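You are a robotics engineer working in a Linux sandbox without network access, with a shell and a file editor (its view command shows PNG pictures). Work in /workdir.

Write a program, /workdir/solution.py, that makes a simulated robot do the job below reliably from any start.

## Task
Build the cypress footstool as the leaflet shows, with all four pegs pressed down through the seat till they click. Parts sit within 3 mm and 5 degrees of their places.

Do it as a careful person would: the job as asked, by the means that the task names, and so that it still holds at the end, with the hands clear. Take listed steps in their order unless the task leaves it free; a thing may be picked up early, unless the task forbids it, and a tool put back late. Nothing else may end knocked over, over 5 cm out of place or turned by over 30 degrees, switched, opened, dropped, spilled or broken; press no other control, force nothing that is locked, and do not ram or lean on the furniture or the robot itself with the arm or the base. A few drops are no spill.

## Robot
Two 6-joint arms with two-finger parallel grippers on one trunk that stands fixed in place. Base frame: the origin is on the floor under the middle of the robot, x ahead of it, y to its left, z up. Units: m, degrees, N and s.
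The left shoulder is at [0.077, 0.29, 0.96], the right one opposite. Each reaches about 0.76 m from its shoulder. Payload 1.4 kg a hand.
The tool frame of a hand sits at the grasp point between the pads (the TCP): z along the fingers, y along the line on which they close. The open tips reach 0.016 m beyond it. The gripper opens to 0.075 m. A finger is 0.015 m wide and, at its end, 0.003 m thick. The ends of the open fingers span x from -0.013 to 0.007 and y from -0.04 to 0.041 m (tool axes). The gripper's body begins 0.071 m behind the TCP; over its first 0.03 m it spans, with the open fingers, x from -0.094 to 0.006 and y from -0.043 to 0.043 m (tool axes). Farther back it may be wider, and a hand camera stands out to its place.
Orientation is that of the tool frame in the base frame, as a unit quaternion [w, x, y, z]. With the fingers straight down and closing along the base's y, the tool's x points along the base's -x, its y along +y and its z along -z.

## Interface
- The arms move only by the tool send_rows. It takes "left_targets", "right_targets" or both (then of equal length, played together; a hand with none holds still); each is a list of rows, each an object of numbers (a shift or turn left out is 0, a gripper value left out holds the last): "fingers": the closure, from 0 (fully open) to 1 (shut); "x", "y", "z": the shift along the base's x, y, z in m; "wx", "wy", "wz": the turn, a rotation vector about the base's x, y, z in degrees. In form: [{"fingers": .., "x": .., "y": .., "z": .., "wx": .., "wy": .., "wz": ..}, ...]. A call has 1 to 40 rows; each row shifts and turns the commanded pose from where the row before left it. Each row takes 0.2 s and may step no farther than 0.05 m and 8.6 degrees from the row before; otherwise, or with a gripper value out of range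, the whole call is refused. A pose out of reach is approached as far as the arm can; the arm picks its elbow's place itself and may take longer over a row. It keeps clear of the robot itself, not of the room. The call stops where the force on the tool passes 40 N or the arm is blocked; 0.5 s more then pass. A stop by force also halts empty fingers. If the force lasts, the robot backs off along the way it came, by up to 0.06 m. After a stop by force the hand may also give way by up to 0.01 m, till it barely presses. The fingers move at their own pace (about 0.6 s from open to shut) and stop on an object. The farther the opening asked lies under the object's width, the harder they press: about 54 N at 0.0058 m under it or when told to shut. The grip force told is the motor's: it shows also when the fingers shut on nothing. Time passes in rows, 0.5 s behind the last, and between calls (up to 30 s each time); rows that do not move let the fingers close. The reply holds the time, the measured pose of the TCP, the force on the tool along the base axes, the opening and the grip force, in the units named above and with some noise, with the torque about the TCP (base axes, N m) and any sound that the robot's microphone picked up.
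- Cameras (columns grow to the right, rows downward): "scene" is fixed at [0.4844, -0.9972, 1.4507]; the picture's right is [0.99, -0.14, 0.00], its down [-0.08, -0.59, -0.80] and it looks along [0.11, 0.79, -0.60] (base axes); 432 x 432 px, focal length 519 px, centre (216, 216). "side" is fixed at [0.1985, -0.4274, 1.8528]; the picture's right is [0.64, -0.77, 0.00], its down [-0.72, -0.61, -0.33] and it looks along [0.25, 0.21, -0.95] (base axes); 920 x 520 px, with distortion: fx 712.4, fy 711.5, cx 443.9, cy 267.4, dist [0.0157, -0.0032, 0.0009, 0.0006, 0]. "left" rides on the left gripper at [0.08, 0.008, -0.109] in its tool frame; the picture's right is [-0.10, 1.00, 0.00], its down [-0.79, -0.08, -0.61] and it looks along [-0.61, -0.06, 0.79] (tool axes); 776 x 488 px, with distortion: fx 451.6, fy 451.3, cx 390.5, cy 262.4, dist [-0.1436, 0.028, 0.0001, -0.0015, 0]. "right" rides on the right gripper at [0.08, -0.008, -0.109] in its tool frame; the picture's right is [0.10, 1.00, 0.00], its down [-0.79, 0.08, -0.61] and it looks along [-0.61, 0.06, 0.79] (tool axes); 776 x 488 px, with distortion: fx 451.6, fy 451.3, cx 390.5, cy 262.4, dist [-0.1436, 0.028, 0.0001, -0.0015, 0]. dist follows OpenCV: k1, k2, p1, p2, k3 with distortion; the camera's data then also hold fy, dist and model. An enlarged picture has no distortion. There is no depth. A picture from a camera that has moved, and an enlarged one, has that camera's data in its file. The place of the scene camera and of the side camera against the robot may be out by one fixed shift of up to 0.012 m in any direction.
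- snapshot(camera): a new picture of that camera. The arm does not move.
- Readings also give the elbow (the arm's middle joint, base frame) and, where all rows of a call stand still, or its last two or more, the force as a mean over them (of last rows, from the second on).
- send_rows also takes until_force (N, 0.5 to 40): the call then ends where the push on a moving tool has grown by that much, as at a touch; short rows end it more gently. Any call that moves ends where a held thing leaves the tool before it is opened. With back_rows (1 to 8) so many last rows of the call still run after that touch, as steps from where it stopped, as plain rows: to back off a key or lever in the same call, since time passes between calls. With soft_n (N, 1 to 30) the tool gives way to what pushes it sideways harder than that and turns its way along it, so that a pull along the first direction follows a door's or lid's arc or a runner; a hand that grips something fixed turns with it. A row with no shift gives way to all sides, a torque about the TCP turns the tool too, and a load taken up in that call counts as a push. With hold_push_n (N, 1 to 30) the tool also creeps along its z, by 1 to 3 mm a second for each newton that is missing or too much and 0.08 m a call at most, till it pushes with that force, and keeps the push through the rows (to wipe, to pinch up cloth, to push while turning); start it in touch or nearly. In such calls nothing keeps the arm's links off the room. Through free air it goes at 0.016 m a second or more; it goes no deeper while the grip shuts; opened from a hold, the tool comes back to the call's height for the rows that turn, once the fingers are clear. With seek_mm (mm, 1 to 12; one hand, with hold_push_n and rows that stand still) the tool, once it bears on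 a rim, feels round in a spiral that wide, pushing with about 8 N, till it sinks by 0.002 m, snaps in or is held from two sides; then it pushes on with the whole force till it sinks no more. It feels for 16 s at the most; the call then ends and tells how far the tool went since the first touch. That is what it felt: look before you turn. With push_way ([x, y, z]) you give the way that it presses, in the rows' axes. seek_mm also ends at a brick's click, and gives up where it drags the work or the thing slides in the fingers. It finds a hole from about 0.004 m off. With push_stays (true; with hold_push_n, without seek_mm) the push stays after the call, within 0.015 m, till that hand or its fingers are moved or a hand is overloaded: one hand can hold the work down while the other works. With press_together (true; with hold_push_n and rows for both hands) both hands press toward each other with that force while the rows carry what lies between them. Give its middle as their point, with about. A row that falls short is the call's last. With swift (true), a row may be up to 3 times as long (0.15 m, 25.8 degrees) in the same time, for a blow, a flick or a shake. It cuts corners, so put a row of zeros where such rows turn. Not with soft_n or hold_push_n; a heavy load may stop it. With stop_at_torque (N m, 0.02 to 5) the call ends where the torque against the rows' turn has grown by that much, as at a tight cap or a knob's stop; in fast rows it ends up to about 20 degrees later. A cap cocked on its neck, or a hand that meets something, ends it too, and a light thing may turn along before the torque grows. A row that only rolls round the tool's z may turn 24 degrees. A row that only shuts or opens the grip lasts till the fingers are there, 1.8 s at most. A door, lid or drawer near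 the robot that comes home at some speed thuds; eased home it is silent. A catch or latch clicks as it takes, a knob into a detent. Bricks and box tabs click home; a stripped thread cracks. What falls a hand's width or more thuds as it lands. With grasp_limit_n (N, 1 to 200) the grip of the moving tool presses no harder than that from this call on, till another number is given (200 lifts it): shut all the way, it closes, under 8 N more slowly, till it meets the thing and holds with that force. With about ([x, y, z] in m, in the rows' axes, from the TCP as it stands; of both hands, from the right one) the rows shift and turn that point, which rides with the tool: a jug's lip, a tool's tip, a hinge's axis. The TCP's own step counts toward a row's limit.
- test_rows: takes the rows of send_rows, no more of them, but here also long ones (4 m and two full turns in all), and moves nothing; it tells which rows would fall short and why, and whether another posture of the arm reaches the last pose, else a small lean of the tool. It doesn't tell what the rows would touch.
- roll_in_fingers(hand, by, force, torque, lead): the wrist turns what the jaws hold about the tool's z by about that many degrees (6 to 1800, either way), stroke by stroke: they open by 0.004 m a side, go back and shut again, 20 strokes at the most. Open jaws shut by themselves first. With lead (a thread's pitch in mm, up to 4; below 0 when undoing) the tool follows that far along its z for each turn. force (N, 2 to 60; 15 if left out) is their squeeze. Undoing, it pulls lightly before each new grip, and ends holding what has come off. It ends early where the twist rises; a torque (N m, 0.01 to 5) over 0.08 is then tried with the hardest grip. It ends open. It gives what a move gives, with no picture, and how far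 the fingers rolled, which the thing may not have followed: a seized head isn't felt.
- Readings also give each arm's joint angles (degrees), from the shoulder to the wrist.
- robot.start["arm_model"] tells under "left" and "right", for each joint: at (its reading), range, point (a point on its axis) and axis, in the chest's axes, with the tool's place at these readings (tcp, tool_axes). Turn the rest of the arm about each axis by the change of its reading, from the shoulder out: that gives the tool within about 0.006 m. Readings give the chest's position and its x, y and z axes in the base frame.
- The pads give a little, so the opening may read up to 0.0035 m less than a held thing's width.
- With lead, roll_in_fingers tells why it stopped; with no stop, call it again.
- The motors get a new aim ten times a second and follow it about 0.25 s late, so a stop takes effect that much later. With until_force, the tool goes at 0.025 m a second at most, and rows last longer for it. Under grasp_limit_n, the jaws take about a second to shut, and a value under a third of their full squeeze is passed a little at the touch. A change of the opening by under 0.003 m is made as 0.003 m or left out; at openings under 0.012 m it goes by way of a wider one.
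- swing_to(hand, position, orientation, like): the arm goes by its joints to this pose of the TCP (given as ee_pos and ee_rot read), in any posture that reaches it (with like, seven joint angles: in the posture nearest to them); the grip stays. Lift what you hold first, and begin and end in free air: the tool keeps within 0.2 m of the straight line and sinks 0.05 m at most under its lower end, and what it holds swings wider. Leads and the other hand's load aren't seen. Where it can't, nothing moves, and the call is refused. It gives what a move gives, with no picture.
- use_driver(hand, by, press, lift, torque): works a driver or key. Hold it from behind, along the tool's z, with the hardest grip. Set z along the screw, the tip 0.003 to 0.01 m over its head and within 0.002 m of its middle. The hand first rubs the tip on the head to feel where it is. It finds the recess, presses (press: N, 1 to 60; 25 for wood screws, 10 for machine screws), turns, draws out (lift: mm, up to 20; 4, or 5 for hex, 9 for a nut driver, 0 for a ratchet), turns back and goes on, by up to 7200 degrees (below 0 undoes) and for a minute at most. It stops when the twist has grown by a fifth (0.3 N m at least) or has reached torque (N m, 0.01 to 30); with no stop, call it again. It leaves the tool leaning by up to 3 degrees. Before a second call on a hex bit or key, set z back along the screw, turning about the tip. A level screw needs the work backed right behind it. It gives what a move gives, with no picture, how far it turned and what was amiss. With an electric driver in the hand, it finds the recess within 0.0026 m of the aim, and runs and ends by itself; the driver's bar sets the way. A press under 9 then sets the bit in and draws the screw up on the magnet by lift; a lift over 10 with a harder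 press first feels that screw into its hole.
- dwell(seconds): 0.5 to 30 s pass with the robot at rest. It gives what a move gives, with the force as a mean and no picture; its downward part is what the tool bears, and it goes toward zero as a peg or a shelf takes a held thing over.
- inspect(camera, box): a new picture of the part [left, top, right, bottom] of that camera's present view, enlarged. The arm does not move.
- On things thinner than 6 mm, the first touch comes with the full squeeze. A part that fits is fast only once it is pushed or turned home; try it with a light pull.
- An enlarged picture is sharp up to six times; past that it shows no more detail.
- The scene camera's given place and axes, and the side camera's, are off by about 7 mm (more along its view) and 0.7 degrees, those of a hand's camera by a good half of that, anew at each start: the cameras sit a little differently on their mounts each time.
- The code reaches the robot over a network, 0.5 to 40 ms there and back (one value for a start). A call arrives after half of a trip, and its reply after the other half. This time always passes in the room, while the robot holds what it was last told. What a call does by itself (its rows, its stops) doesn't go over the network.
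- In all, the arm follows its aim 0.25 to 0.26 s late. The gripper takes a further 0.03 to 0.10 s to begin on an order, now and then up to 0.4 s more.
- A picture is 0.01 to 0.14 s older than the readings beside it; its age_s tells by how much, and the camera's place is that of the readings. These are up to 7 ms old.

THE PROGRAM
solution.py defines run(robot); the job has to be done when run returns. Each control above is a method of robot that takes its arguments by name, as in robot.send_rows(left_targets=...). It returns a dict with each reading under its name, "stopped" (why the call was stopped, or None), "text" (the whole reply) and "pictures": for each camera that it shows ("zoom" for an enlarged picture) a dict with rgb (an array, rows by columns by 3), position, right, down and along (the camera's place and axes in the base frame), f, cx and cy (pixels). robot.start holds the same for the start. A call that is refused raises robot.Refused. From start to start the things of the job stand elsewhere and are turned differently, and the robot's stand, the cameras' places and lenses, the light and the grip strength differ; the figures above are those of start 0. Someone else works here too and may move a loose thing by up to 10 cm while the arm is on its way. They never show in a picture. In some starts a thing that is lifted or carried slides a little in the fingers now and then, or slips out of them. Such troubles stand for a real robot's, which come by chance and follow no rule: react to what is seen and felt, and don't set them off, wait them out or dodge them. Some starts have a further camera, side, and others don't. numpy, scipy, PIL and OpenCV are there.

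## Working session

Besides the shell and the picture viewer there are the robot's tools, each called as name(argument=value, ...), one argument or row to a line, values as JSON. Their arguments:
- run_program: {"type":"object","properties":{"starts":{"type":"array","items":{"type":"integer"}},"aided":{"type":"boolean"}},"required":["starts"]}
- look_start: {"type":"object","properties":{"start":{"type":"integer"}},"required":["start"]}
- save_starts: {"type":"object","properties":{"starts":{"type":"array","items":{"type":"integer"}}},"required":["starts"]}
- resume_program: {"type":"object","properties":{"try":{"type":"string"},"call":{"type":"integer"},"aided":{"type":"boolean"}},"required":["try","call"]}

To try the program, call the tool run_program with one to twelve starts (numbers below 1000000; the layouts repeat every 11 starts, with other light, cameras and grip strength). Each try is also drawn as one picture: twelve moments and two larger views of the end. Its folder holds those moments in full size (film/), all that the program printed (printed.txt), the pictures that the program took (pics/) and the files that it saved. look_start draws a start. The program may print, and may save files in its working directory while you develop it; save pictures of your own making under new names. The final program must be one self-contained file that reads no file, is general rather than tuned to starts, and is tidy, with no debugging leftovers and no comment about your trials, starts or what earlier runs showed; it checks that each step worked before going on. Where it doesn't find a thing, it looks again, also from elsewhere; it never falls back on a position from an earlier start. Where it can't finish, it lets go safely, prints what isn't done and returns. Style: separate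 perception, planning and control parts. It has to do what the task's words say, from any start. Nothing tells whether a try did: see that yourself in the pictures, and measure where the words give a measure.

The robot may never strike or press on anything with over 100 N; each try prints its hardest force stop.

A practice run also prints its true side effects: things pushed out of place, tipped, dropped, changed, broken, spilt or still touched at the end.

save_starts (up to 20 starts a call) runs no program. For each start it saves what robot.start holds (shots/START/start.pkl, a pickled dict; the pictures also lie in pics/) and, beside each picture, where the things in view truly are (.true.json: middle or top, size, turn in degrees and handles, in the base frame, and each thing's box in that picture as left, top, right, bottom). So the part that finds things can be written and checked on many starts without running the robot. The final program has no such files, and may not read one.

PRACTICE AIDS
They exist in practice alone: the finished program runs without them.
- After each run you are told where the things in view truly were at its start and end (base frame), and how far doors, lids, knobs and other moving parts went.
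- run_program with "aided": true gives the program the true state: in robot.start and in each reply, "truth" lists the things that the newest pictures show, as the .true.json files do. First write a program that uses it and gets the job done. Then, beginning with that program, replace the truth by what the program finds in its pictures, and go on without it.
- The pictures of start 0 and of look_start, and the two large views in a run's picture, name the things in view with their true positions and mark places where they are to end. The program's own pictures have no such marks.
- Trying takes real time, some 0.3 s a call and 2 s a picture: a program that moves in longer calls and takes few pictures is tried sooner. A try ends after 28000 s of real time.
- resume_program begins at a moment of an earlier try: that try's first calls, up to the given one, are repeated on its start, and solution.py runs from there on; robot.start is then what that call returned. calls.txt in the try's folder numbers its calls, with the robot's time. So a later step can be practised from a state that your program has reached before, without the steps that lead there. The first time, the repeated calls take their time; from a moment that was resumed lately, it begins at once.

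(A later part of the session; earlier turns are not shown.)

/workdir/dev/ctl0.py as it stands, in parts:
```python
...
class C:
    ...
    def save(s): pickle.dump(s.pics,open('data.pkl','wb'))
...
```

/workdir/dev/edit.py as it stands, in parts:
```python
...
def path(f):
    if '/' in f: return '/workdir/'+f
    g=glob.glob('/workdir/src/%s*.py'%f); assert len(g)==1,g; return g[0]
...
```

```bash
cd /workdir; cat src/i_skills.py src/h_control.py
```

```text
# ======================================================================================
# Control, second part: what a hand does with a part.
# ======================================================================================

TOUCH = 8  # N
FIRST_SQUEEZE, FULL_SQUEEZE = 6, 200  # N; a hard grip would shoot away a peg that is caught by its bevel
ENTRY = {LEG: 0.0, RAIL: LEG_NOTCH_DEEP, SEAT: GROOVE_DEEP, PEG: PEG_STARTED}  # how far over its place a part can first touch
POISE = 0.004  # the gap under a part at the last look
DRAG_LAG = 0.015  # the seat stays this far behind the aim of the fingers that draw it
OVERSHOOT = np.array([0.035, DRAG_LAG, 0])  # legs lean when the stool is slid across them; coming back stands them up
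SHORTFALL = {RAIL: 0.004, SEAT: 0.0025, PEG: 0.005}  # a part that stops this far above its place has met something


def squared_to_pads(shape, in_hand, grip):
    """Where a part lies in the hand once the pads have shut on it."""
    if shape is PEG and grip.width == PEG_THICK:
        rotation = aligning(in_hand[:3, 2], in_hand[:3, 2] * [1, 0, 1])
    else:
        normal = in_hand[:3, :3] @ grip.tool[:3, 1] if shape is not PEG else in_hand[:3, 2]
        rotation = aligning(normal, Y * np.sign(normal[1]))
    squared = pose(rotation) @ in_hand
    squared[1, 3] = inverse(grip.tool)[1, 3]
    return squared


def around(point, reach):
    return point + reach * np.vstack([np.eye(3), -np.eye(3)])


class Hands:
    def __init__(self, robot, arms, eyes):
        self.arms, self.eyes, self.mover = arms, eyes, Mover(robot)

    def other(self, arm):
        return self.arms[arm is self.arms[0]]

    def obstacles(self, arm, *without):
        bodies = [body for body in self.eyes.solids() if body is not arm.load and body not in without]
        return [(body.shape, body.pose) for body in bodies] + arm_obstacles(self.other(arm))

    def travel(self, arm, joints, opening=None):
        way = None
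        if joint_room(joints) > -5:
            way = WayFinder(arm, joints, self.obstacles(arm), self.eyes.table, max(arm.opening, opening or 0)).search()
        if way is None:
            arm.failures.append(joints)
            raise Mishap(f"the {arm.hand} arm finds no free way")
        self.mover.follow(arm, way, opening)

    def park(self, arm, target, watched, busy=()):
        """Takes an arm to where it sees a target and hides none of the watched points from the fixed cameras."""
        lines = [(camera.pose[:3, 3], point) for camera in self.eyes.fixed for point in watched]
        joints = choose_lookout(arm, target, lines, busy)
        if np.abs(joints - arm.joints).max() > 6:
            self.travel(arm, joints, FULL_OPENING)

    def make_way(self, arm, tools):
        """Parks the other arm clear of one that is to work at these poses, looking at the last of them."""
        places = np.array(tools)[:, :3, 3]
        self.park(self.other(arm), places[-1], places[-1:], arm_points(arm, np.nan_to_num(arm.solve(tools))))

    def unseen(self, arm, focus, close=None, watchers=2):
        """Looks for some bodies with a hand's own camera, and with others too if close gives points to enlarge."""
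        views = [self.eyes.view(self.eyes.on_hand[arm])]
        if close is not None:
            views += self.eyes.close_views(arm, focus, close, watchers)
        return self.eyes.find_again(views, focus)

    def look(self, arm, focus, close=None, watchers=2):
        for body in self.unseen(arm, focus, close, watchers):
            raise Astray(body, "is not where it was expected")

    def approach(self, arm, tool, opening=None):
        """Travels to a true pose, or over it by as much as the arm's height may be in doubt there."""
        margin = 2.5 * arm.height_doubt(np.nan_to_num(arm.solve(tool))) - 0.008
        options = arm.solve([raised(tool, height) for height in np.linspace(max(margin, 0), 0, 4)])
        self.travel(arm, options[np.minimum(arm.room(options), LEAST_ROOM).argmax()], opening)

    def grasp(self, arm, body, grip):
        self.eyes.unsure(body, RELEASED)
        vantage = choose_vantage(arm, body, grip, self.obstacles(arm))
        if vantage is not None:
            self.approach(arm, vantage, grip.opening)
            self.look(arm, [body])
        self.approach(arm, grip.hover(body.pose), grip.opening)
        close = body.corners if body.shape is not PEG else None if body.floor == TABLE else around(body.middle, 0.055)
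        self.look(arm, [body], close, 1)
        self.mover.settle(arm, grip.hover(body.pose), 0.002)
        self.mover.settle(arm, raised(body.pose @ grip.tool, 0.005), 0.0015)
        self.look(arm, [body])
        where = body.pose
        if body.shape is PEG and not on_end(where):
            self.mover.settle(arm, raised(where @ grip.tool, 0.002), 0.0008)
            if self.mover.lower(arm, 0.008, TOUCH)["stopped"]:
                where = raised(where, np.clip(arm.tool.pose[2, 3] - (where @ grip.tool)[2, 3] + 0.0005, -0.004, 0.004))
        else:
            self.mover.settle(arm, where @ grip.tool, 0.0008)
        self.mover.set_opening(arm, 0.0, grasp_limit_n=FIRST_SQUEEZE)
        self.mover.set_opening(arm, 0.0, grasp_limit_n=FULL_SQUEEZE)
        arm.grip = grip
        if abs(arm.opening - grip.width + 0.001) > 0.004:
            self.back_off(arm)
            raise Astray(body, "was not between the fingers")
        arm.origin = body.pose
        arm.load, arm.in_hand = body, squared_to_pads(body.shape, inverse(arm.tool.pose) @ where, grip)

    def take(self, arm, body, grip):
        self.grasp(arm, body, grip)
        self.mover.settle(arm, raised(arm.tool.pose, 0.003 + (LIFT if body.floor == TABLE else RISE[body.shape])), 0.003)

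    def steer(self, arm, touching, gap, within, tries=4):
        """Holds the load a gap over a pose at which it would touch. If it touches sooner, it hangs lower than it seemed to."""
        for _ in range(3):
            tool, corners = raised(touching, gap) @ inverse(arm.in_hand), carry(arm.in_hand, arm.load.shape.corners)
            if self.mover.settle(arm, tool, within, corners, tries):
                return
            arm.in_hand = inverse(arm.tool.pose) @ raised(arm.load.pose, min(touching[2, 3] - arm.load.pose[2, 3], -0.001))
        raise Mishap(f"the {NAMES[arm.load.shape]} is caught on something")

    def line_up(self, arm, entry, focus, close):
        """Poises the load over the pose that entry gives, looking and correcting till it is seen there."""
        for _ in range(4):
            self.steer(arm, entry(), POISE, 0.001)
            self.eyes.unsure(arm.load, SURVEYED)
            self.look(arm, focus, close)
            if miss(arm.load.pose, raised(entry(), POISE), arm.load.shape.corners) < 0.002:
                return
        raise Mishap(f"the {NAMES[arm.load.shape]} could not be lined up")

    def set_down(self, arm, goal, beyond=0.004):
        """Lowers the load till it rests; gives the height that it then has over its goal."""
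        drop = arm.load.pose[2, 3] - goal[2, 3]
        stopped = drop > 0.008 and self.mover.lower(arm, drop - 0.004, TOUCH, 0.002)["stopped"]
        if not stopped and arm.force[2] < TOUCH:
            self.mover.lower(arm, arm.load.pose[2, 3] - goal[2, 3] + beyond, TOUCH)
        return arm.load.pose[2, 3] - goal[2, 3]

    def back_off(self, arm):
        """Draws the fingers away. If they cannot open, they close again a little, or they would take along what they are wedged in."""
        if arm.opening > 0.003:
            self.mover.set_opening(arm, arm.grip.opening)
            if arm.opening < arm.grip.opening - 0.004:
                self.mover.set_opening(arm, arm.opening - 0.004)
        self.mover.settle(arm, arm.tool.pose @ shift(z=-arm.grip.back_off), 0.005)

    def let_go(self, arm, goal):
        body, arm.load = arm.load, None
        body.floor = TABLE if on_table(body.shape, goal) else None
        if body.floor is not None:
            body.pose = levelled(body.shape, body.pose)
        self.eyes.unsure(body, RELEASED)
        self.back_off(arm)

    def set_free(self, arm):
        """Sets whatever a hand holds on what lies under it, and lets go."""
        if arm.load is not None:
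            self.mover.lower(arm, arm.load.corners[:, 2].min() - TABLE + 0.005, TOUCH, 0.004)
            self.let_go(arm, arm.load.pose)

    def withdraw(self, arm):
        """Lifts an empty hand away from the table, where things may no longer be as they were known."""
        if arm.load is None:
            goal = choose_retreat(arm, self.obstacles(arm))
            if goal[2, 3] > arm.tool.pose[2, 3] + 0.01:
                self.mover.slide(arm, goal)

    def bring(self, arm, wanted):
        self.approach(arm, wanted @ inverse(arm.in_hand))
        self.eyes.unsure(arm.load, RELEASED)

    def put_down(self, arm, goal):
        body = arm.load
        self.bring(arm, raised(goal, LIFT))
        if not self.unseen(arm, [body], np.vstack([body.corners, carry(goal, body.shape.corners)]), 1):
            self.steer(arm, goal, POISE, 0.0015)
        self.set_down(arm, goal, 0.01)
        self.let_go(arm, goal)
        self.look(arm, [body])

    def fit_in(self, arm, aim, built):
        """Puts the load into the stool, at the pose that aim gives."""
        body = arm.load
        self.bring(arm, raised(aim(), RISE[body.shape]))
        if body.shape is PEG:
            focus, close = [body, built[-1]], around(aim()[:3, 3], 0.055)
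        else:
            focus = [body, *built[:2]]
            close = np.vstack([carry(aim(), body.shape.corners), *(part.corners for part in focus)])
        self.look(arm, focus, close)

        def entry():
            return raised(aim(), ENTRY[body.shape])

        for _ in range(3):
            self.line_up(arm, entry, focus, close)
            if body.shape is LEG:
                self.steer(arm, entry(), 0.001, 0.0006, 12)
                break
            self.steer(arm, entry(), POISE - 0.001, 0.0007, 10)
            if self.set_down(arm, aim(), 0.0 if body.shape is PEG else 0.004) < SHORTFALL[body.shape]:
                break
            self.mover.settle(arm, raised(arm.tool.pose, entry()[2, 3] + POISE - body.pose[2, 3]), 0.003)
        else:
            raise Mishap(f"the {NAMES[body.shape]} does not go in")
        self.let_go(arm, aim())
        for part in built:
            self.eyes.unsure(part, SURVEYED)
        if body.shape is PEG:
            body.pose = raised(aim(), PEG_STARTED - PEG_LOOSE)
        elif body.shape is SEAT:
            body.floor = aim()[2, 3]
        self.look(arm, focus, close)

    def press(self, move, hole, stool):
        """Presses a peg home; tells whether it clicked."""
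        arm, peg = move.arm, move.body
        rise = PEG_LONG - peg_depth(peg, hole())
        close = around(hole()[:3, 3], 0.055)

        def over_peg(height):
            return pose(move.rotation, carry(hole(), Z * (rise + height)) - move.rotation @ move.tip)

        self.approach(arm, over_peg(0.018), 0.0)
        self.look(arm, [stool])
        self.mover.settle(arm, over_peg(0.005), 0.001)
        self.look(arm, [stool])
        self.mover.settle(arm, over_peg(0.003), 0.0008)
        clicked = self.mover.push_down(arm, move.tip, rise + 0.014)
        self.mover.settle(arm, over_peg(0.018), 0.005)
        self.eyes.unsure(stool, RELEASED)
        if not clicked:
            self.eyes.unsure(peg, FRESH)
            self.look(arm, [stool, peg], close)
        return clicked

    def shove(self, move):
        """Slides the stool over the table by its seat, which would come off the pegs if it were lifted."""
        arm, stool = move.arm, move.body
        riders = {peg: inverse(stool.pose) @ peg.pose for peg in self.eyes.all(PEG) if peg.floor != TABLE}
        self.grasp(arm, stool, move.grip)
        ends = [goal @ shift(*OVERSHOOT * unit((inverse(start) @ goal)[:3, 3])) for start, goal in zip([stool.pose, *move.goals], move.goals)]
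        self.mover.slide(arm, raised(ends + move.goals[-1:], 0.002) @ inverse(arm.in_hand), 0.005, until_force=BLOCKED)
        self.mover.lower(arm, 0.005, TOUCH)
        self.let_go(arm, move.goals[-1])
        self.eyes.unsure(stool, FRESH)
        self.look(arm, [stool], stool.corners)
        for peg, place in riders.items():
            peg.pose = stool.pose @ place
            self.eyes.unsure(peg, FRESH)
            self.look(arm, [stool, peg], around(peg.middle, 0.055))

    def drag(self, move):
        arm, seat = move.arm, move.body
        self.eyes.unsure(seat, RELEASED)
        self.approach(arm, raised(seat.pose @ move.hook, 0.035), 0.0)
        self.look(arm, [seat])
        self.mover.settle(arm, raised(seat.pose @ move.hook, 0.016), 0.0015)
        self.look(arm, [seat])
        self.mover.settle(arm, seat.pose @ move.hook, 0.0015)
        pull = seat.pose[:3, :3] @ move.pull
        self.mover.slide(arm, shift(*pull + DRAG_LAG * unit(pull)) @ arm.tool.pose, 0.008)
        self.mover.settle(arm, shift(*-0.005 * unit(pull)) @ arm.tool.pose, 0.003)
        self.mover.settle(arm, raised(arm.tool.pose, 0.035), 0.005)
        seat.pose = move.goal
        self.eyes.unsure(seat, FRESH)
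        self.look(arm, [seat])
# ======================================================================================
# Control, first part: moving an arm.
# ======================================================================================

ROWS_PER_CALL = 40
PUSH_STEP, BLOCKED, HARDEST_PUSH = 5.0, 20.0, 34.0  # N
HELD_UP = 0.0045  # a tool that stays this far above where it is sent rests on something


class Mishap(Exception):
    """A step did not go as planned; the job looks round and plans again."""


class Astray(Mishap):
    """A body is not where it was thought to be."""

    def __init__(self, body, how):
        super().__init__(f"the {NAMES[body.shape]} {how}")
        self.body = body


class Dropped(Astray):
    def __init__(self, body):
        super().__init__(body, "slipped out of the fingers")


def eased(poses, longest, widest):
    """Poses along a finely given path, one a row, setting off and arriving gently."""
    efforts = [max(step / longest, spin / widest) for step, spin in itertools.starmap(distance, zip(poses, poses[1:]))]
    done = np.r_[0, np.cumsum(efforts)]
    speeds = np.ones(math.ceil(done[-1] + 1.8))
    speeds[[1, -2]] = 0.75
    speeds[[0, -1]] = 0.35
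    places = np.interp(np.cumsum(speeds) / speeds.sum() * done[-1], done, np.arange(len(poses)))
    return [between(poses[k], poses[k + 1], place - k) for place, k in zip(places, np.minimum(places.astype(int), len(poses) - 2))]


def slowed(hand, readings):
    """All but the first of some tool poses, with more between them near a straight elbow, where the hand strays if it is hurried."""
    bends = np.radians(solve_joints(hand, np.array(readings))[:, 2]) + math.atan2(*FOREARM)
    counts = np.nan_to_num(np.abs(np.diff(1 / np.sin(bends.clip(0.25, np.pi / 2)))) / 0.1).astype(int) + 1
    return [between(first, second, (k + 1) / count) for first, second, count in zip(readings, readings[1:], counts) for k in range(count)]


class Mover:
    """Turns true poses of a tool into rows, and keeps the arm's readings up to date."""

    def __init__(self, robot):
        self.robot = robot

    def send(self, arm, readings, opening=None, origin=None, **options):
        """Plays tool poses, given as they will be read; origin is the last one played, if the tool was held off it."""
        origin = arm.reading if origin is None else origin
        readings = slowed(arm.hand, [origin, *readings])
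        rows = [dict(zip(("x", "y", "z", "wx", "wy", "wz"), np.concatenate(difference(*pair)).tolist()))
                for pair in zip([origin, *readings], readings)]
        if opening is not None:
            rows[0]["fingers"] = float(np.clip(1 - opening / FULL_OPENING, 0, 1))
        for first in range(0, len(rows), ROWS_PER_CALL):
            try:
                reply = self.robot.send_rows(**{arm.hand + "_targets": rows[first:first + ROWS_PER_CALL]}, **options)
            except self.robot.Refused as refusal:
                raise Mishap(f"a move was refused: {refusal}") from refusal
            arm.read(reply)
            if reply["stopped"]:
                break
        if arm.load is not None and ("left the tool" in (reply["stopped"] or "") or arm.opening < arm.grip.width - 0.007):
            body, arm.load = arm.load, None
            raise Dropped(body)
        if "out of reach" in reply["text"] and distance(arm.reading, readings[-1])[0] > 0.004:
            arm.failures.append(solve_joints(arm.hand, readings[-1]))
            raise Mishap(f"the {arm.hand} arm fell short of its aim")
        return reply

    def set_opening(self, arm, opening, **options):
        return self.send(arm, [arm.reading], opening, **options)

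    def follow(self, arm, corners, opening=None):
        """Goes through these joint readings in free air."""
        pace = (0.045, 8.0) if arm.load is None else (0.022, 6.5)
        readings = [reading for pair in zip([arm.joints, *corners], corners) for reading in eased(tool_pose(arm.hand, np.linspace(*pair, 25)), *pace)]
        reply = self.send(arm, readings, opening)
        if reply["stopped"] or distance(arm.reading, readings[-1])[0] > 0.02:
            raise Mishap(f"the {arm.hand} arm did not arrive: {reply['stopped']}")

    def reading_for(self, arm, tool):
        joints = arm.solve(tool)
        if joint_room(joints) < -5:
            arm.failures.append(arm.joints)
            raise Mishap(f"the {arm.hand} arm cannot reach its aim")
        return tool_pose(arm.hand, joints)

    def slide(self, arm, tools, step=0.015, **options):
        """Goes straight to a true pose, or through several; gives the reply."""
        stops, readings = [self.reading_for(arm, tool) for tool in np.reshape(tools, (-1, 4, 4))], []
        for start, goal in zip([arm.reading, *stops], stops):
            length, angle = distance(start, goal)
            count = math.ceil(max(length / step, angle / 5, 1))
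            readings += [between(start, goal, (k + 1) / count) for k in range(count)]
        return self.send(arm, readings, **options)

    def settle(self, arm, tool, within, points=np.zeros((1, 3)), tries=4):
        """Goes straight through free air, and corrects till some points of the tool are read this near to their aims.

        Gives False, and takes its push back, if the tool comes to rest on something.
        """
        lag = 0.0
        for k in range(tries):
            aim = between(arm.tool.pose, tool, 0.6 if k else 1.0)
            wary = {"until_force": BLOCKED} if arm.tool.pose[2, 3] - tool[2, 3] > 0.015 else {}
            reply = self.slide(arm, aim, **wary)
            if reply["stopped"]:
                raise Mishap(f"the {arm.hand} arm was stopped: {reply['stopped']}")
            lag += arm.tool.pose[2, 3] - aim[2, 3]
            if lag > HELD_UP:
                self.slide(arm, raised(arm.tool.pose, lag))
                return False
            if miss(arm.tool.pose, tool, points) < within:
                break
        return True

    def push_down(self, arm, tip, deepest):
        """Pushes straight down with a point of the tool, a little harder each time, till it clicks or goes no further.

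        The soft joints would let the tip skid, so they are sent further by as much as they give. Tells whether it clicked.
        """
        start, sent, idle_force = arm.tool.pose, arm.reading, arm.force[2]
        force, clicked = 0.0, False

        def loaded(force):
            joints = arm.solve(raised(start, arm.tool.pose[2, 3] - start[2, 3]))
            return tool_pose(arm.hand, joints + joint_give(arm.hand, joints, tip, -force * Z))

        def bear(force):
            wanted = loaded(force)
            rows = math.ceil(distance(sent, wanted)[0] / 0.004) + 1
            return wanted, self.send(arm, [between(sent, wanted, (k + 1) / rows) for k in range(rows)] + [wanted] * 2, origin=sent)

        skid = norm((carry(loaded(PUSH_STEP), tip) - carry(loaded(0.0), tip))[:2])
        step = PUSH_STEP * np.clip(0.002 / max(skid, 1e-6), 0.5, 1)
        for _ in range(40):
            force = min(force, max(arm.force[2] - idle_force, 0) + 0.4 * step) + step
            sent, reply = bear(force)
            home, clicked = clicked, clicked or any(sound in str(reply.get("heard")) for sound in ("click", "snap"))
            strayed = norm((carry(arm.tool.pose, tip) - carry(start, tip))[:2]) > 0.005
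            if reply["stopped"]:
                return clicked
            if home or strayed or max(force, arm.force[2]) > HARDEST_PUSH or arm.tool.pose[2, 3] < start[2, 3] - deepest:
                break
        bear(0.0)
        return clicked

    def lower(self, arm, depth, force, step=0.001):
        """Goes straight down till it meets this force; gives the reply."""
        return self.slide(arm, raised(arm.tool.pose, -depth), step, until_force=force)
```

```bash
cd /workdir; cat > dev/mont.py <<'E'
import sys
from PIL import Image, ImageDraw
run=sys.argv[1]; names=sys.argv[2:]
import os,glob
W=int(os.environ.get('W',640)); C=int(os.environ.get('C',3))
ims=[]
for n in names:
    p=glob.glob(f'/workdir/runs/{run}/pics/{n}*.png')+glob.glob(f'/workdir/runs/{run}/film/{n}*.png')
    im=Image.open(p[0]).convert('RGB'); s=min(W/im.width, W*0.66/im.height); im=im.resize((int(im.width*s),int(im.height*s)))
    ImageDraw.Draw(im).text((4,4),os.path.basename(p[0]),fill=(255,255,0)); ims.append(im)
H=int(W*0.66)
out=Image.new('RGB',(W*C,H*((len(ims)+C-1)//C)))
for k,im in enumerate(ims): out.paste(im,(W*(k%C),H*(k//C)))
out.save('/workdir/view/m1.png')
E
W=560 C=3 python dev/mont.py 034_start141 162_side 165_right 168_right 169_zoom 176_right 184_right 185_zoom 186_zoom 189_side 192_right 195_right 197_side
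```

```text
(no output)
```

View /workdir/view/m1.png

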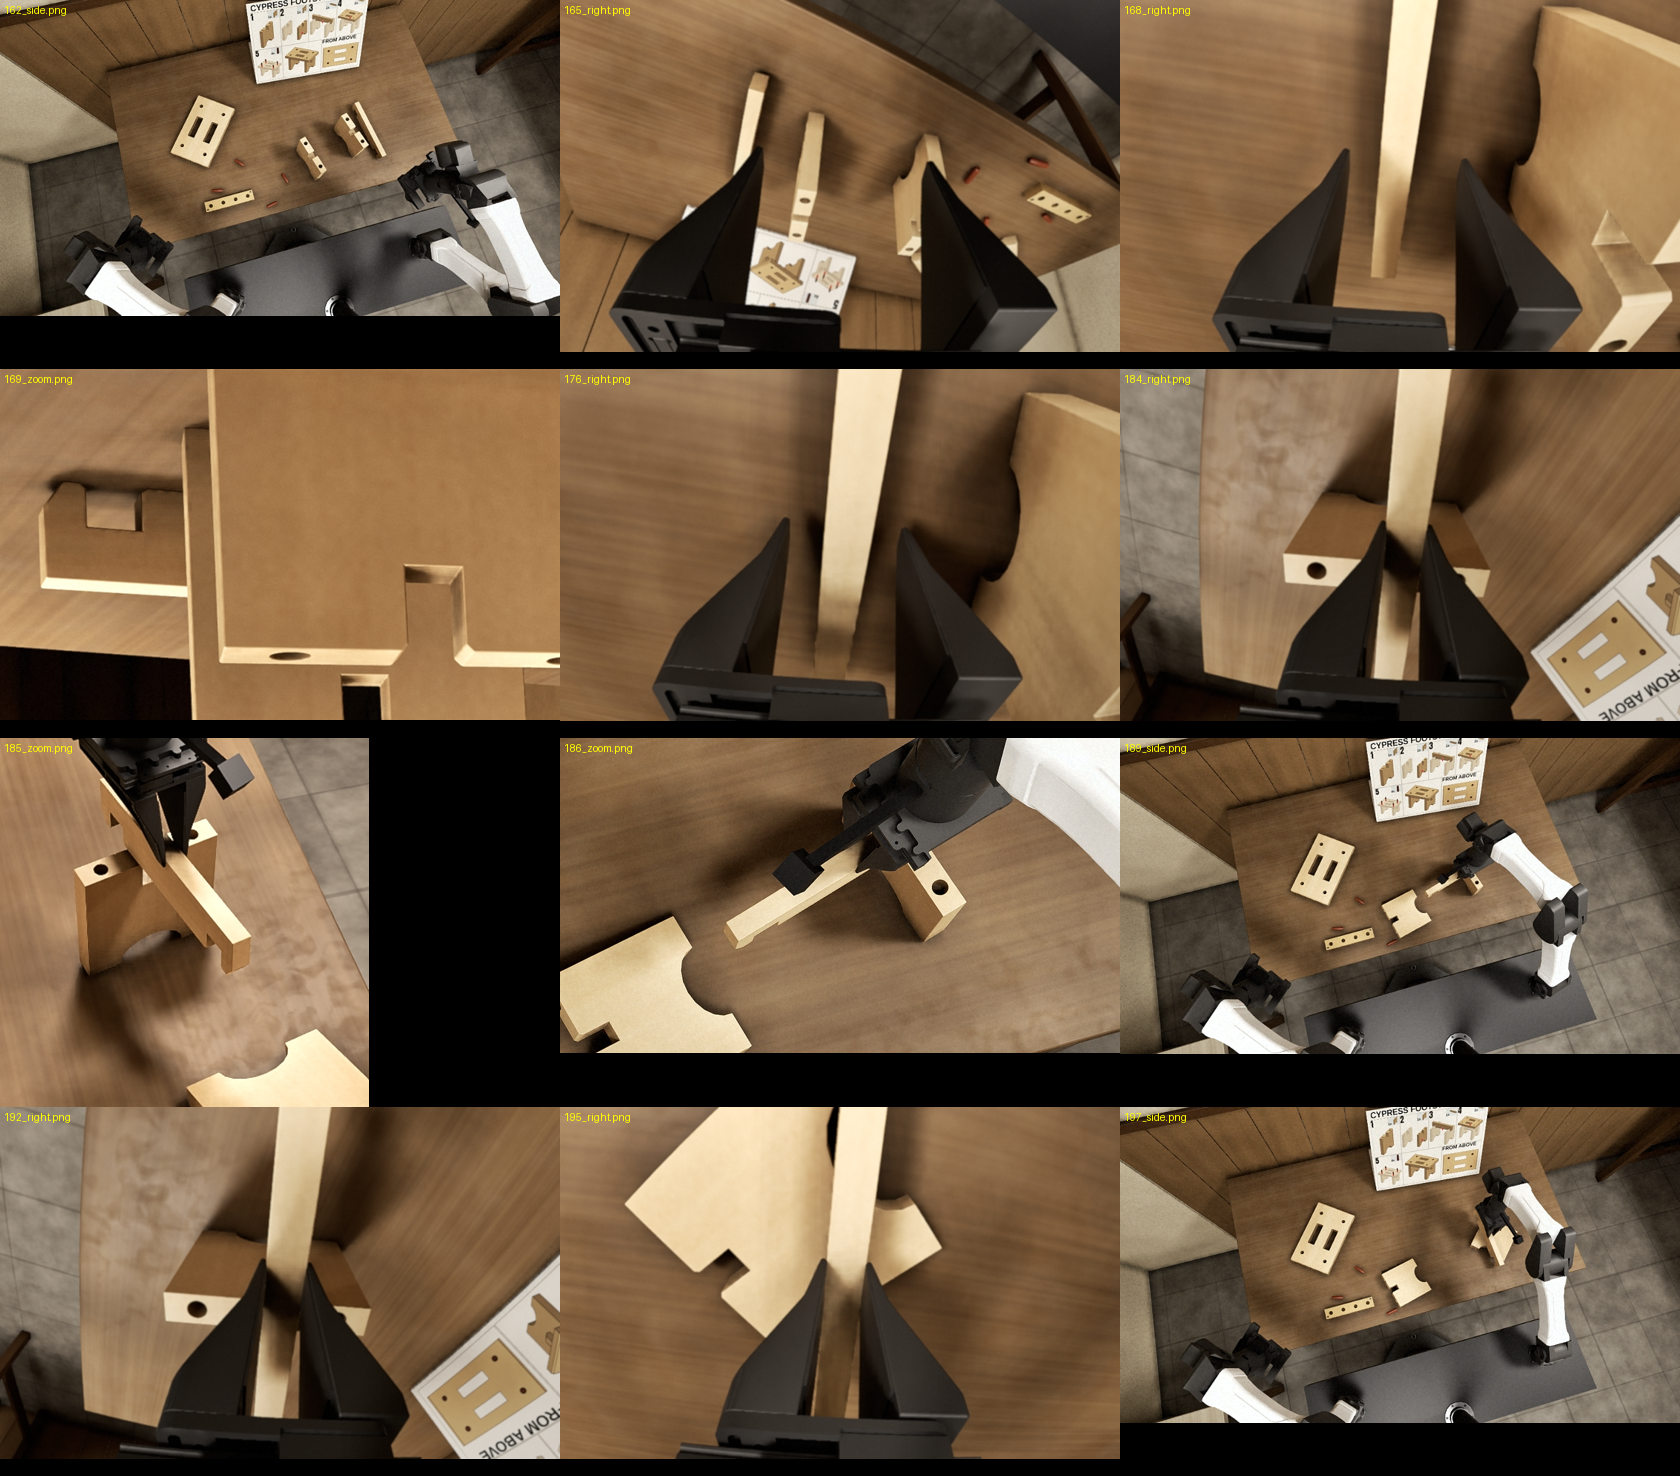

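```bash
cd /workdir; cat src/b_parts.py
```

```text
# ======================================================================================
# The kit. A part's origin is the middle of its underside (a peg's: its middle), z is up,
# and x runs along the finished stool.
# ======================================================================================

TABLE = 0.74

LEG_THICK, LEG_WIDE, LEG_HIGH = 0.022, 0.135, 0.132
LEG_NOTCH, LEG_NOTCH_DEEP, LEG_BEVEL = 0.0192, 0.0295, 0.002
ARCH_WIDE, ARCH_HIGH = 0.068, 0.026
RAIL_LONG, RAIL_THICK, RAIL_HIGH = 0.228, 0.018, 0.0445
RAIL_NOTCH, RAIL_NOTCH_DEEP, RAIL_BEVEL, RAIL_CLIP = 0.0235, 0.0205, 0.002, (0.008, 0.012)
SEAT_LONG, SEAT_WIDE, SEAT_THICK, SEAT_BEVEL = 0.25, 0.15, 0.022, 0.004
GROOVE_WIDE, GROOVE_DEEP, GROOVE_BEVEL = 0.0235, 0.004, 0.0025
SLOT_LONG, SLOT_INNER, SLOT_OUTER = 0.084, 0.018, 0.044
LEG_SPAN, HOLE_SPAN, LEG_HOLE, SEAT_HOLE = 0.17, 0.092, 0.013, 0.0135
BLOCK_LONG, BLOCK_WIDE, BLOCK_HIGH, BLOCK_PITCH, BLOCK_HOLE = 0.175, 0.036, 0.02, 0.045, 0.0134
PEG_LONG, PEG_THICK, PEG_BEVEL = 0.04, 0.012, (0.0022, 0.003)

SAMPLE_STEP = 0.004
NO_SLIVER = 0.05
CONTACT_SHADE = 0.0007  # a standing part's lower edge shows this much above its underside


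class Shape:
    """Boxes for the bulk of a thing."""

    channel = "grey"
    fidelity = 0.0003  # how closely its outline in a picture follows the model
    faintest = 0.035  # the least contrast of an edge
    plainness = 1.0  # how much an edge counts that is seen in front of it

    def __init__(self, boxes):
        self.boxes = np.array(boxes, float)
        self.low, self.high = self.boxes[:, 0].min(0), self.boxes[:, 1].max(0)
        self.middle = (self.low + self.high) / 2
        self.radius = norm(self.high - self.low) / 2
        self.corners = np.array(list(itertools.product(*zip(self.low, self.high))))


class Board(Shape):
    """A wooden part: points along its sharp edges, with the two faces that meet there."""

    def __init__(self, boxes, edges):
        super().__init__(boxes)
        self.points, self.tangents, self.normals, self.across = (np.concatenate(column) for column in zip(*edges))
        self.points[:, 2] = np.maximum(self.points[:, 2], CONTACT_SHADE)


class Leaflet(Shape):
    plainness = 0.25


class Peg(Shape):
    """A bevelled cylinder along z, told from its surroundings by its red."""

    channel = "red"
    fidelity = 0.0008
    faintest = 0.07

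    def __init__(self):
        radius, end = PEG_THICK / 2, PEG_LONG / 2
        super().__init__([[(-radius, -radius, -end), (radius, radius, end)]])
        rings = [(radius - PEG_BEVEL[0], end), (radius, end - PEG_BEVEL[1])]
        angles = np.arange(32) * np.pi / 16
        self.rims = np.array([(r * math.cos(a), r * math.sin(a), side * z) for r, z in rings for side in (-1, 1) for a in angles])

    def outline(self, eye):
        """Points of the outline as seen from the eye, its direction there and the way to its redder side."""
        ahead = unit(-eye)
        first = unit(np.cross(ahead, X if abs(ahead[0]) < 0.7 else Y))
        rays = self.rims - eye
        flat = np.c_[rays @ first, rays @ np.cross(ahead, first)] / (rays @ ahead)[:, None]
        order = cv2.convexHull((flat * 1e3).astype(np.float32), returnPoints=False).ravel()
        order = np.r_[order, order[0]]
        walked = np.r_[0, np.cumsum(np.linalg.norm(np.diff(flat[order], axis=0), axis=1))]
        stops = (np.arange(40) + 0.5) / 40 * walked[-1]
        here, beyond = (np.stack([np.interp(s, walked, c) for c in self.rims[order].T], 1) for s in (stops, stops + 1e-5))
        return here, unit(beyond - here), -here


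def straight_edge(start, end, normals, across):
    """Samples of one edge; across holds, for each face, the way over it to its far side."""
    start, end = np.array(start, float), np.array(end, float)
    margin = 0.001 * unit(end - start)
    count = max(1, round(norm(end - start) / SAMPLE_STEP))
    shares = ((np.arange(count) + 0.5) / count)[:, None]
    points = start + margin + shares * (end - start - 2 * margin)
    return points, np.tile(unit(end - start), (count, 1)), np.tile(normals, (count, 1, 1)), np.tile(across, (count, 1, 1))


def prism_edges(half_outline, sideways, depth):
    """The edges of a board whose outline (sideways, z) is mirrored from its right half, listed upward."""
    outline = list(half_outline) + [(-u, z) for u, z in reversed(half_outline) if u > 0]
    corners = [u * sideways + z * Z for u, z in outline]
    front = np.cross(sideways, Z)
    edges = []
    for before, corner, after in zip(corners[-1:] + corners, corners, corners[1:] + corners[:1]):
        out, out_before = unit(np.cross(after - corner, front)), unit(np.cross(corner - before, front))
        if norm(after - corner) > 0.005:
            for side in (front, -front):
                offset = side * depth / 2
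                edges.append(straight_edge(corner + offset, after + offset, [out, side], [-side * depth, -out * 0.02]))
        if np.cross(out_before, out) @ front > 0.5:
            offset = front * depth / 2
            edges.append(straight_edge(corner - offset, corner + offset, [out_before, out], [before - corner, after - corner]))
    return edges


def hole_edge(x, y, z, width, count=14):
    angles = np.arange(count) * 2 * np.pi / count
    out = np.stack([np.cos(angles), np.sin(angles), np.zeros(count)], 1)
    up = np.tile(Z, (count, 1))
    return [x, y, z] + out * width / 2, np.cross(up, out), np.stack([up, -out], 1), np.stack([out, -up], 1) * NO_SLIVER


def make_leg():
    side, notch, floor, arch = LEG_WIDE / 2, LEG_NOTCH / 2, LEG_HIGH - LEG_NOTCH_DEEP, ARCH_WIDE / 2
    outline = [(arch * math.sin(a), ARCH_HIGH * math.cos(a)) for a in np.linspace(0, np.pi / 2, 6)]
    outline += [(side, 0), (side, LEG_HIGH), (notch + LEG_BEVEL, LEG_HIGH), (notch, LEG_HIGH - LEG_BEVEL), (notch, floor)]
    edges = prism_edges(outline, Y, LEG_THICK) + [hole_edge(0, s * HOLE_SPAN / 2, LEG_HIGH, LEG_HOLE) for s in (-1, 1)]
    x = LEG_THICK / 2
    boxes = [[(-x, -side, 0), (x, -notch, LEG_HIGH)], [(-x, notch, 0), (x, side, LEG_HIGH)], [(-x, -side, 0), (x, side, floor)]]
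    return Board(boxes, edges)


def make_rail():
    end, inner, outer = RAIL_LONG / 2, (LEG_SPAN - RAIL_NOTCH) / 2, (LEG_SPAN + RAIL_NOTCH) / 2
    outline = [(inner - RAIL_BEVEL, 0), (inner, RAIL_BEVEL), (inner, RAIL_NOTCH_DEEP), (outer, RAIL_NOTCH_DEEP),
               (outer, RAIL_BEVEL), (outer + RAIL_BEVEL, 0), (end - RAIL_CLIP[0], 0), (end, RAIL_CLIP[1]), (end, RAIL_HIGH)]
    y = RAIL_THICK / 2
    spans = [(-end, end, RAIL_NOTCH_DEEP), (-inner, inner, 0), (-end, -outer, 0), (outer, end, 0)]
    return Board([[(a, -y, z), (b, y, RAIL_HIGH)] for a, b, z in spans], prism_edges(outline, X, RAIL_THICK))


def seat_holes():
    return [np.array([a * LEG_SPAN / 2, b * HOLE_SPAN / 2, SEAT_THICK]) for a in (-1, 1) for b in (-1, 1)]


def make_seat():
    end, inner, outer = SEAT_LONG / 2, (LEG_SPAN - GROOVE_WIDE) / 2, (LEG_SPAN + GROOVE_WIDE) / 2
    outline = [(inner - GROOVE_BEVEL, 0), (inner, GROOVE_BEVEL), (inner, GROOVE_DEEP), (outer, GROOVE_DEEP),
               (outer, GROOVE_BEVEL), (outer + GROOVE_BEVEL, 0), (end, 0), (end, SEAT_THICK - SEAT_BEVEL),
               (end - SEAT_BEVEL, SEAT_THICK)]
    edges = prism_edges(outline, X, SEAT_WIDE) + [hole_edge(*hole, SEAT_HOLE) for hole in seat_holes()]
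    for side in (-1, 1):
        near, far = sorted((side * SLOT_INNER, side * SLOT_OUTER))
        x = SLOT_LONG / 2
        corners = np.array([(-x, near, SEAT_THICK), (x, near, SEAT_THICK), (x, far, SEAT_THICK), (-x, far, SEAT_THICK)])
        for corner, after in zip(corners, np.roll(corners, -1, 0)):
            out = unit(np.cross(after - corner, Z))
            edges.append(straight_edge(corner, after, [Z, -out], [out * NO_SLIVER, -Z * NO_SLIVER]))
    x, y = SLOT_LONG / 2, SEAT_WIDE / 2
    spans = [(-end, -y, -x, y), (x, -y, end, y), (-end, -y, end, -SLOT_OUTER), (-end, SLOT_OUTER, end, y),
             (-end, -SLOT_INNER, end, SLOT_INNER)]
    return Board([[(a, b, 0), (c, d, SEAT_THICK)] for a, b, c, d in spans], edges)


def make_block():
    x, y = BLOCK_LONG / 2, BLOCK_WIDE / 2
    edges = prism_edges([(x, 0), (x, BLOCK_HIGH)], X, BLOCK_WIDE)
    edges += [hole_edge((k - 1.5) * BLOCK_PITCH, 0, BLOCK_HIGH, BLOCK_HOLE) for k in range(4)]
    return Board([[(-x, -y, 0), (x, y, BLOCK_HIGH)]], edges)


def joined(boards):
    """One shape from some (board, pose) pairs."""
    boxes = [box + place[:3, 3] for board, place in boards for box in board.boxes]
    return Board(boxes, [(board.points + place[:3, 3], board.tangents, board.normals, board.across) for board, place in boards])


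LEG, RAIL, SEAT, BLOCK, PEG = make_leg(), make_rail(), make_seat(), make_block(), Peg()

# The places of the parts in the stool.
HALF_TURN = pose(turn(Z, 180))
LEG_PLACES = [shift(x=side * LEG_SPAN / 2) for side in (-1, 1)]
RAIL_PLACE = shift(z=LEG_HIGH - LEG_NOTCH_DEEP - RAIL_NOTCH_DEEP)
SEAT_PLACE = shift(z=LEG_HIGH - GROOVE_DEEP)
HOLE_PLACES = [SEAT_PLACE @ shift(*hole) for hole in seat_holes()]
PEG_LOOSE = 0.0225  # how deep a peg drops into its hole by itself

STOOL = joined([(LEG, place) for place in LEG_PLACES] + [(RAIL, RAIL_PLACE), (SEAT, SEAT_PLACE)])
NAMES = {LEG: "leg", RAIL: "rail", SEAT: "seat", BLOCK: "block", PEG: "peg", STOOL: "stool"}


class Body(Frame):
    """A thing in the room; floor is the height of the level top on which it is known to rest, if any."""

    def __init__(self, shape, where, floor=TABLE):
        super().__init__(where)
        self.shape, self.floor = shape, floor

    @property
    def middle(self):
        return carry(self.pose, self.shape.middle)

    @property
    def corners(self):
        return carry(self.pose, self.shape.corners)


def on_end(where):
    return abs(where[2, 2]) > 0.8


def on_table(shape, where):
    return carry(where, shape.corners)[:, 2].min() < TABLE + 0.01


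def levelled(shape, where, floor=TABLE):
    """The nearest pose in which a shape rests on a level top."""
    axes = where[:3, :3].T
    if shape is PEG and not on_end(where):
        return lying_peg(where[0, 3], where[1, 3], heading(axes[2]), floor)
    up = axes[np.abs(axes[:, 2]).argmax()]
    rotation = aligning(up * np.sign(up[2]), Z) @ where[:3, :3]
    lowest = (shape.corners @ rotation.T)[:, 2].min()
    return pose(rotation, (where[0, 3], where[1, 3], floor - lowest))


def lying_peg(x, y, facing, floor=TABLE):
    return upright(x, y, floor + PEG_THICK / 2, facing) @ pose(turn(Y, 90))


def standing_peg(hole, depth):
    return hole @ shift(z=PEG_LONG / 2 - depth)


def facing_like(where, wanted):
    """A board's pose, or the same turned half round, whichever is nearer to another pose."""
    return where if where[:3, 0] @ wanted[:3, 0] > 0 else where @ HALF_TURN


def is_at(where, wanted, metres, degrees):
    """Whether a board is this near to a pose, either way round."""
    step, spin = distance(facing_like(where, wanted), wanted)
    return step <= metres and spin <= degrees
```

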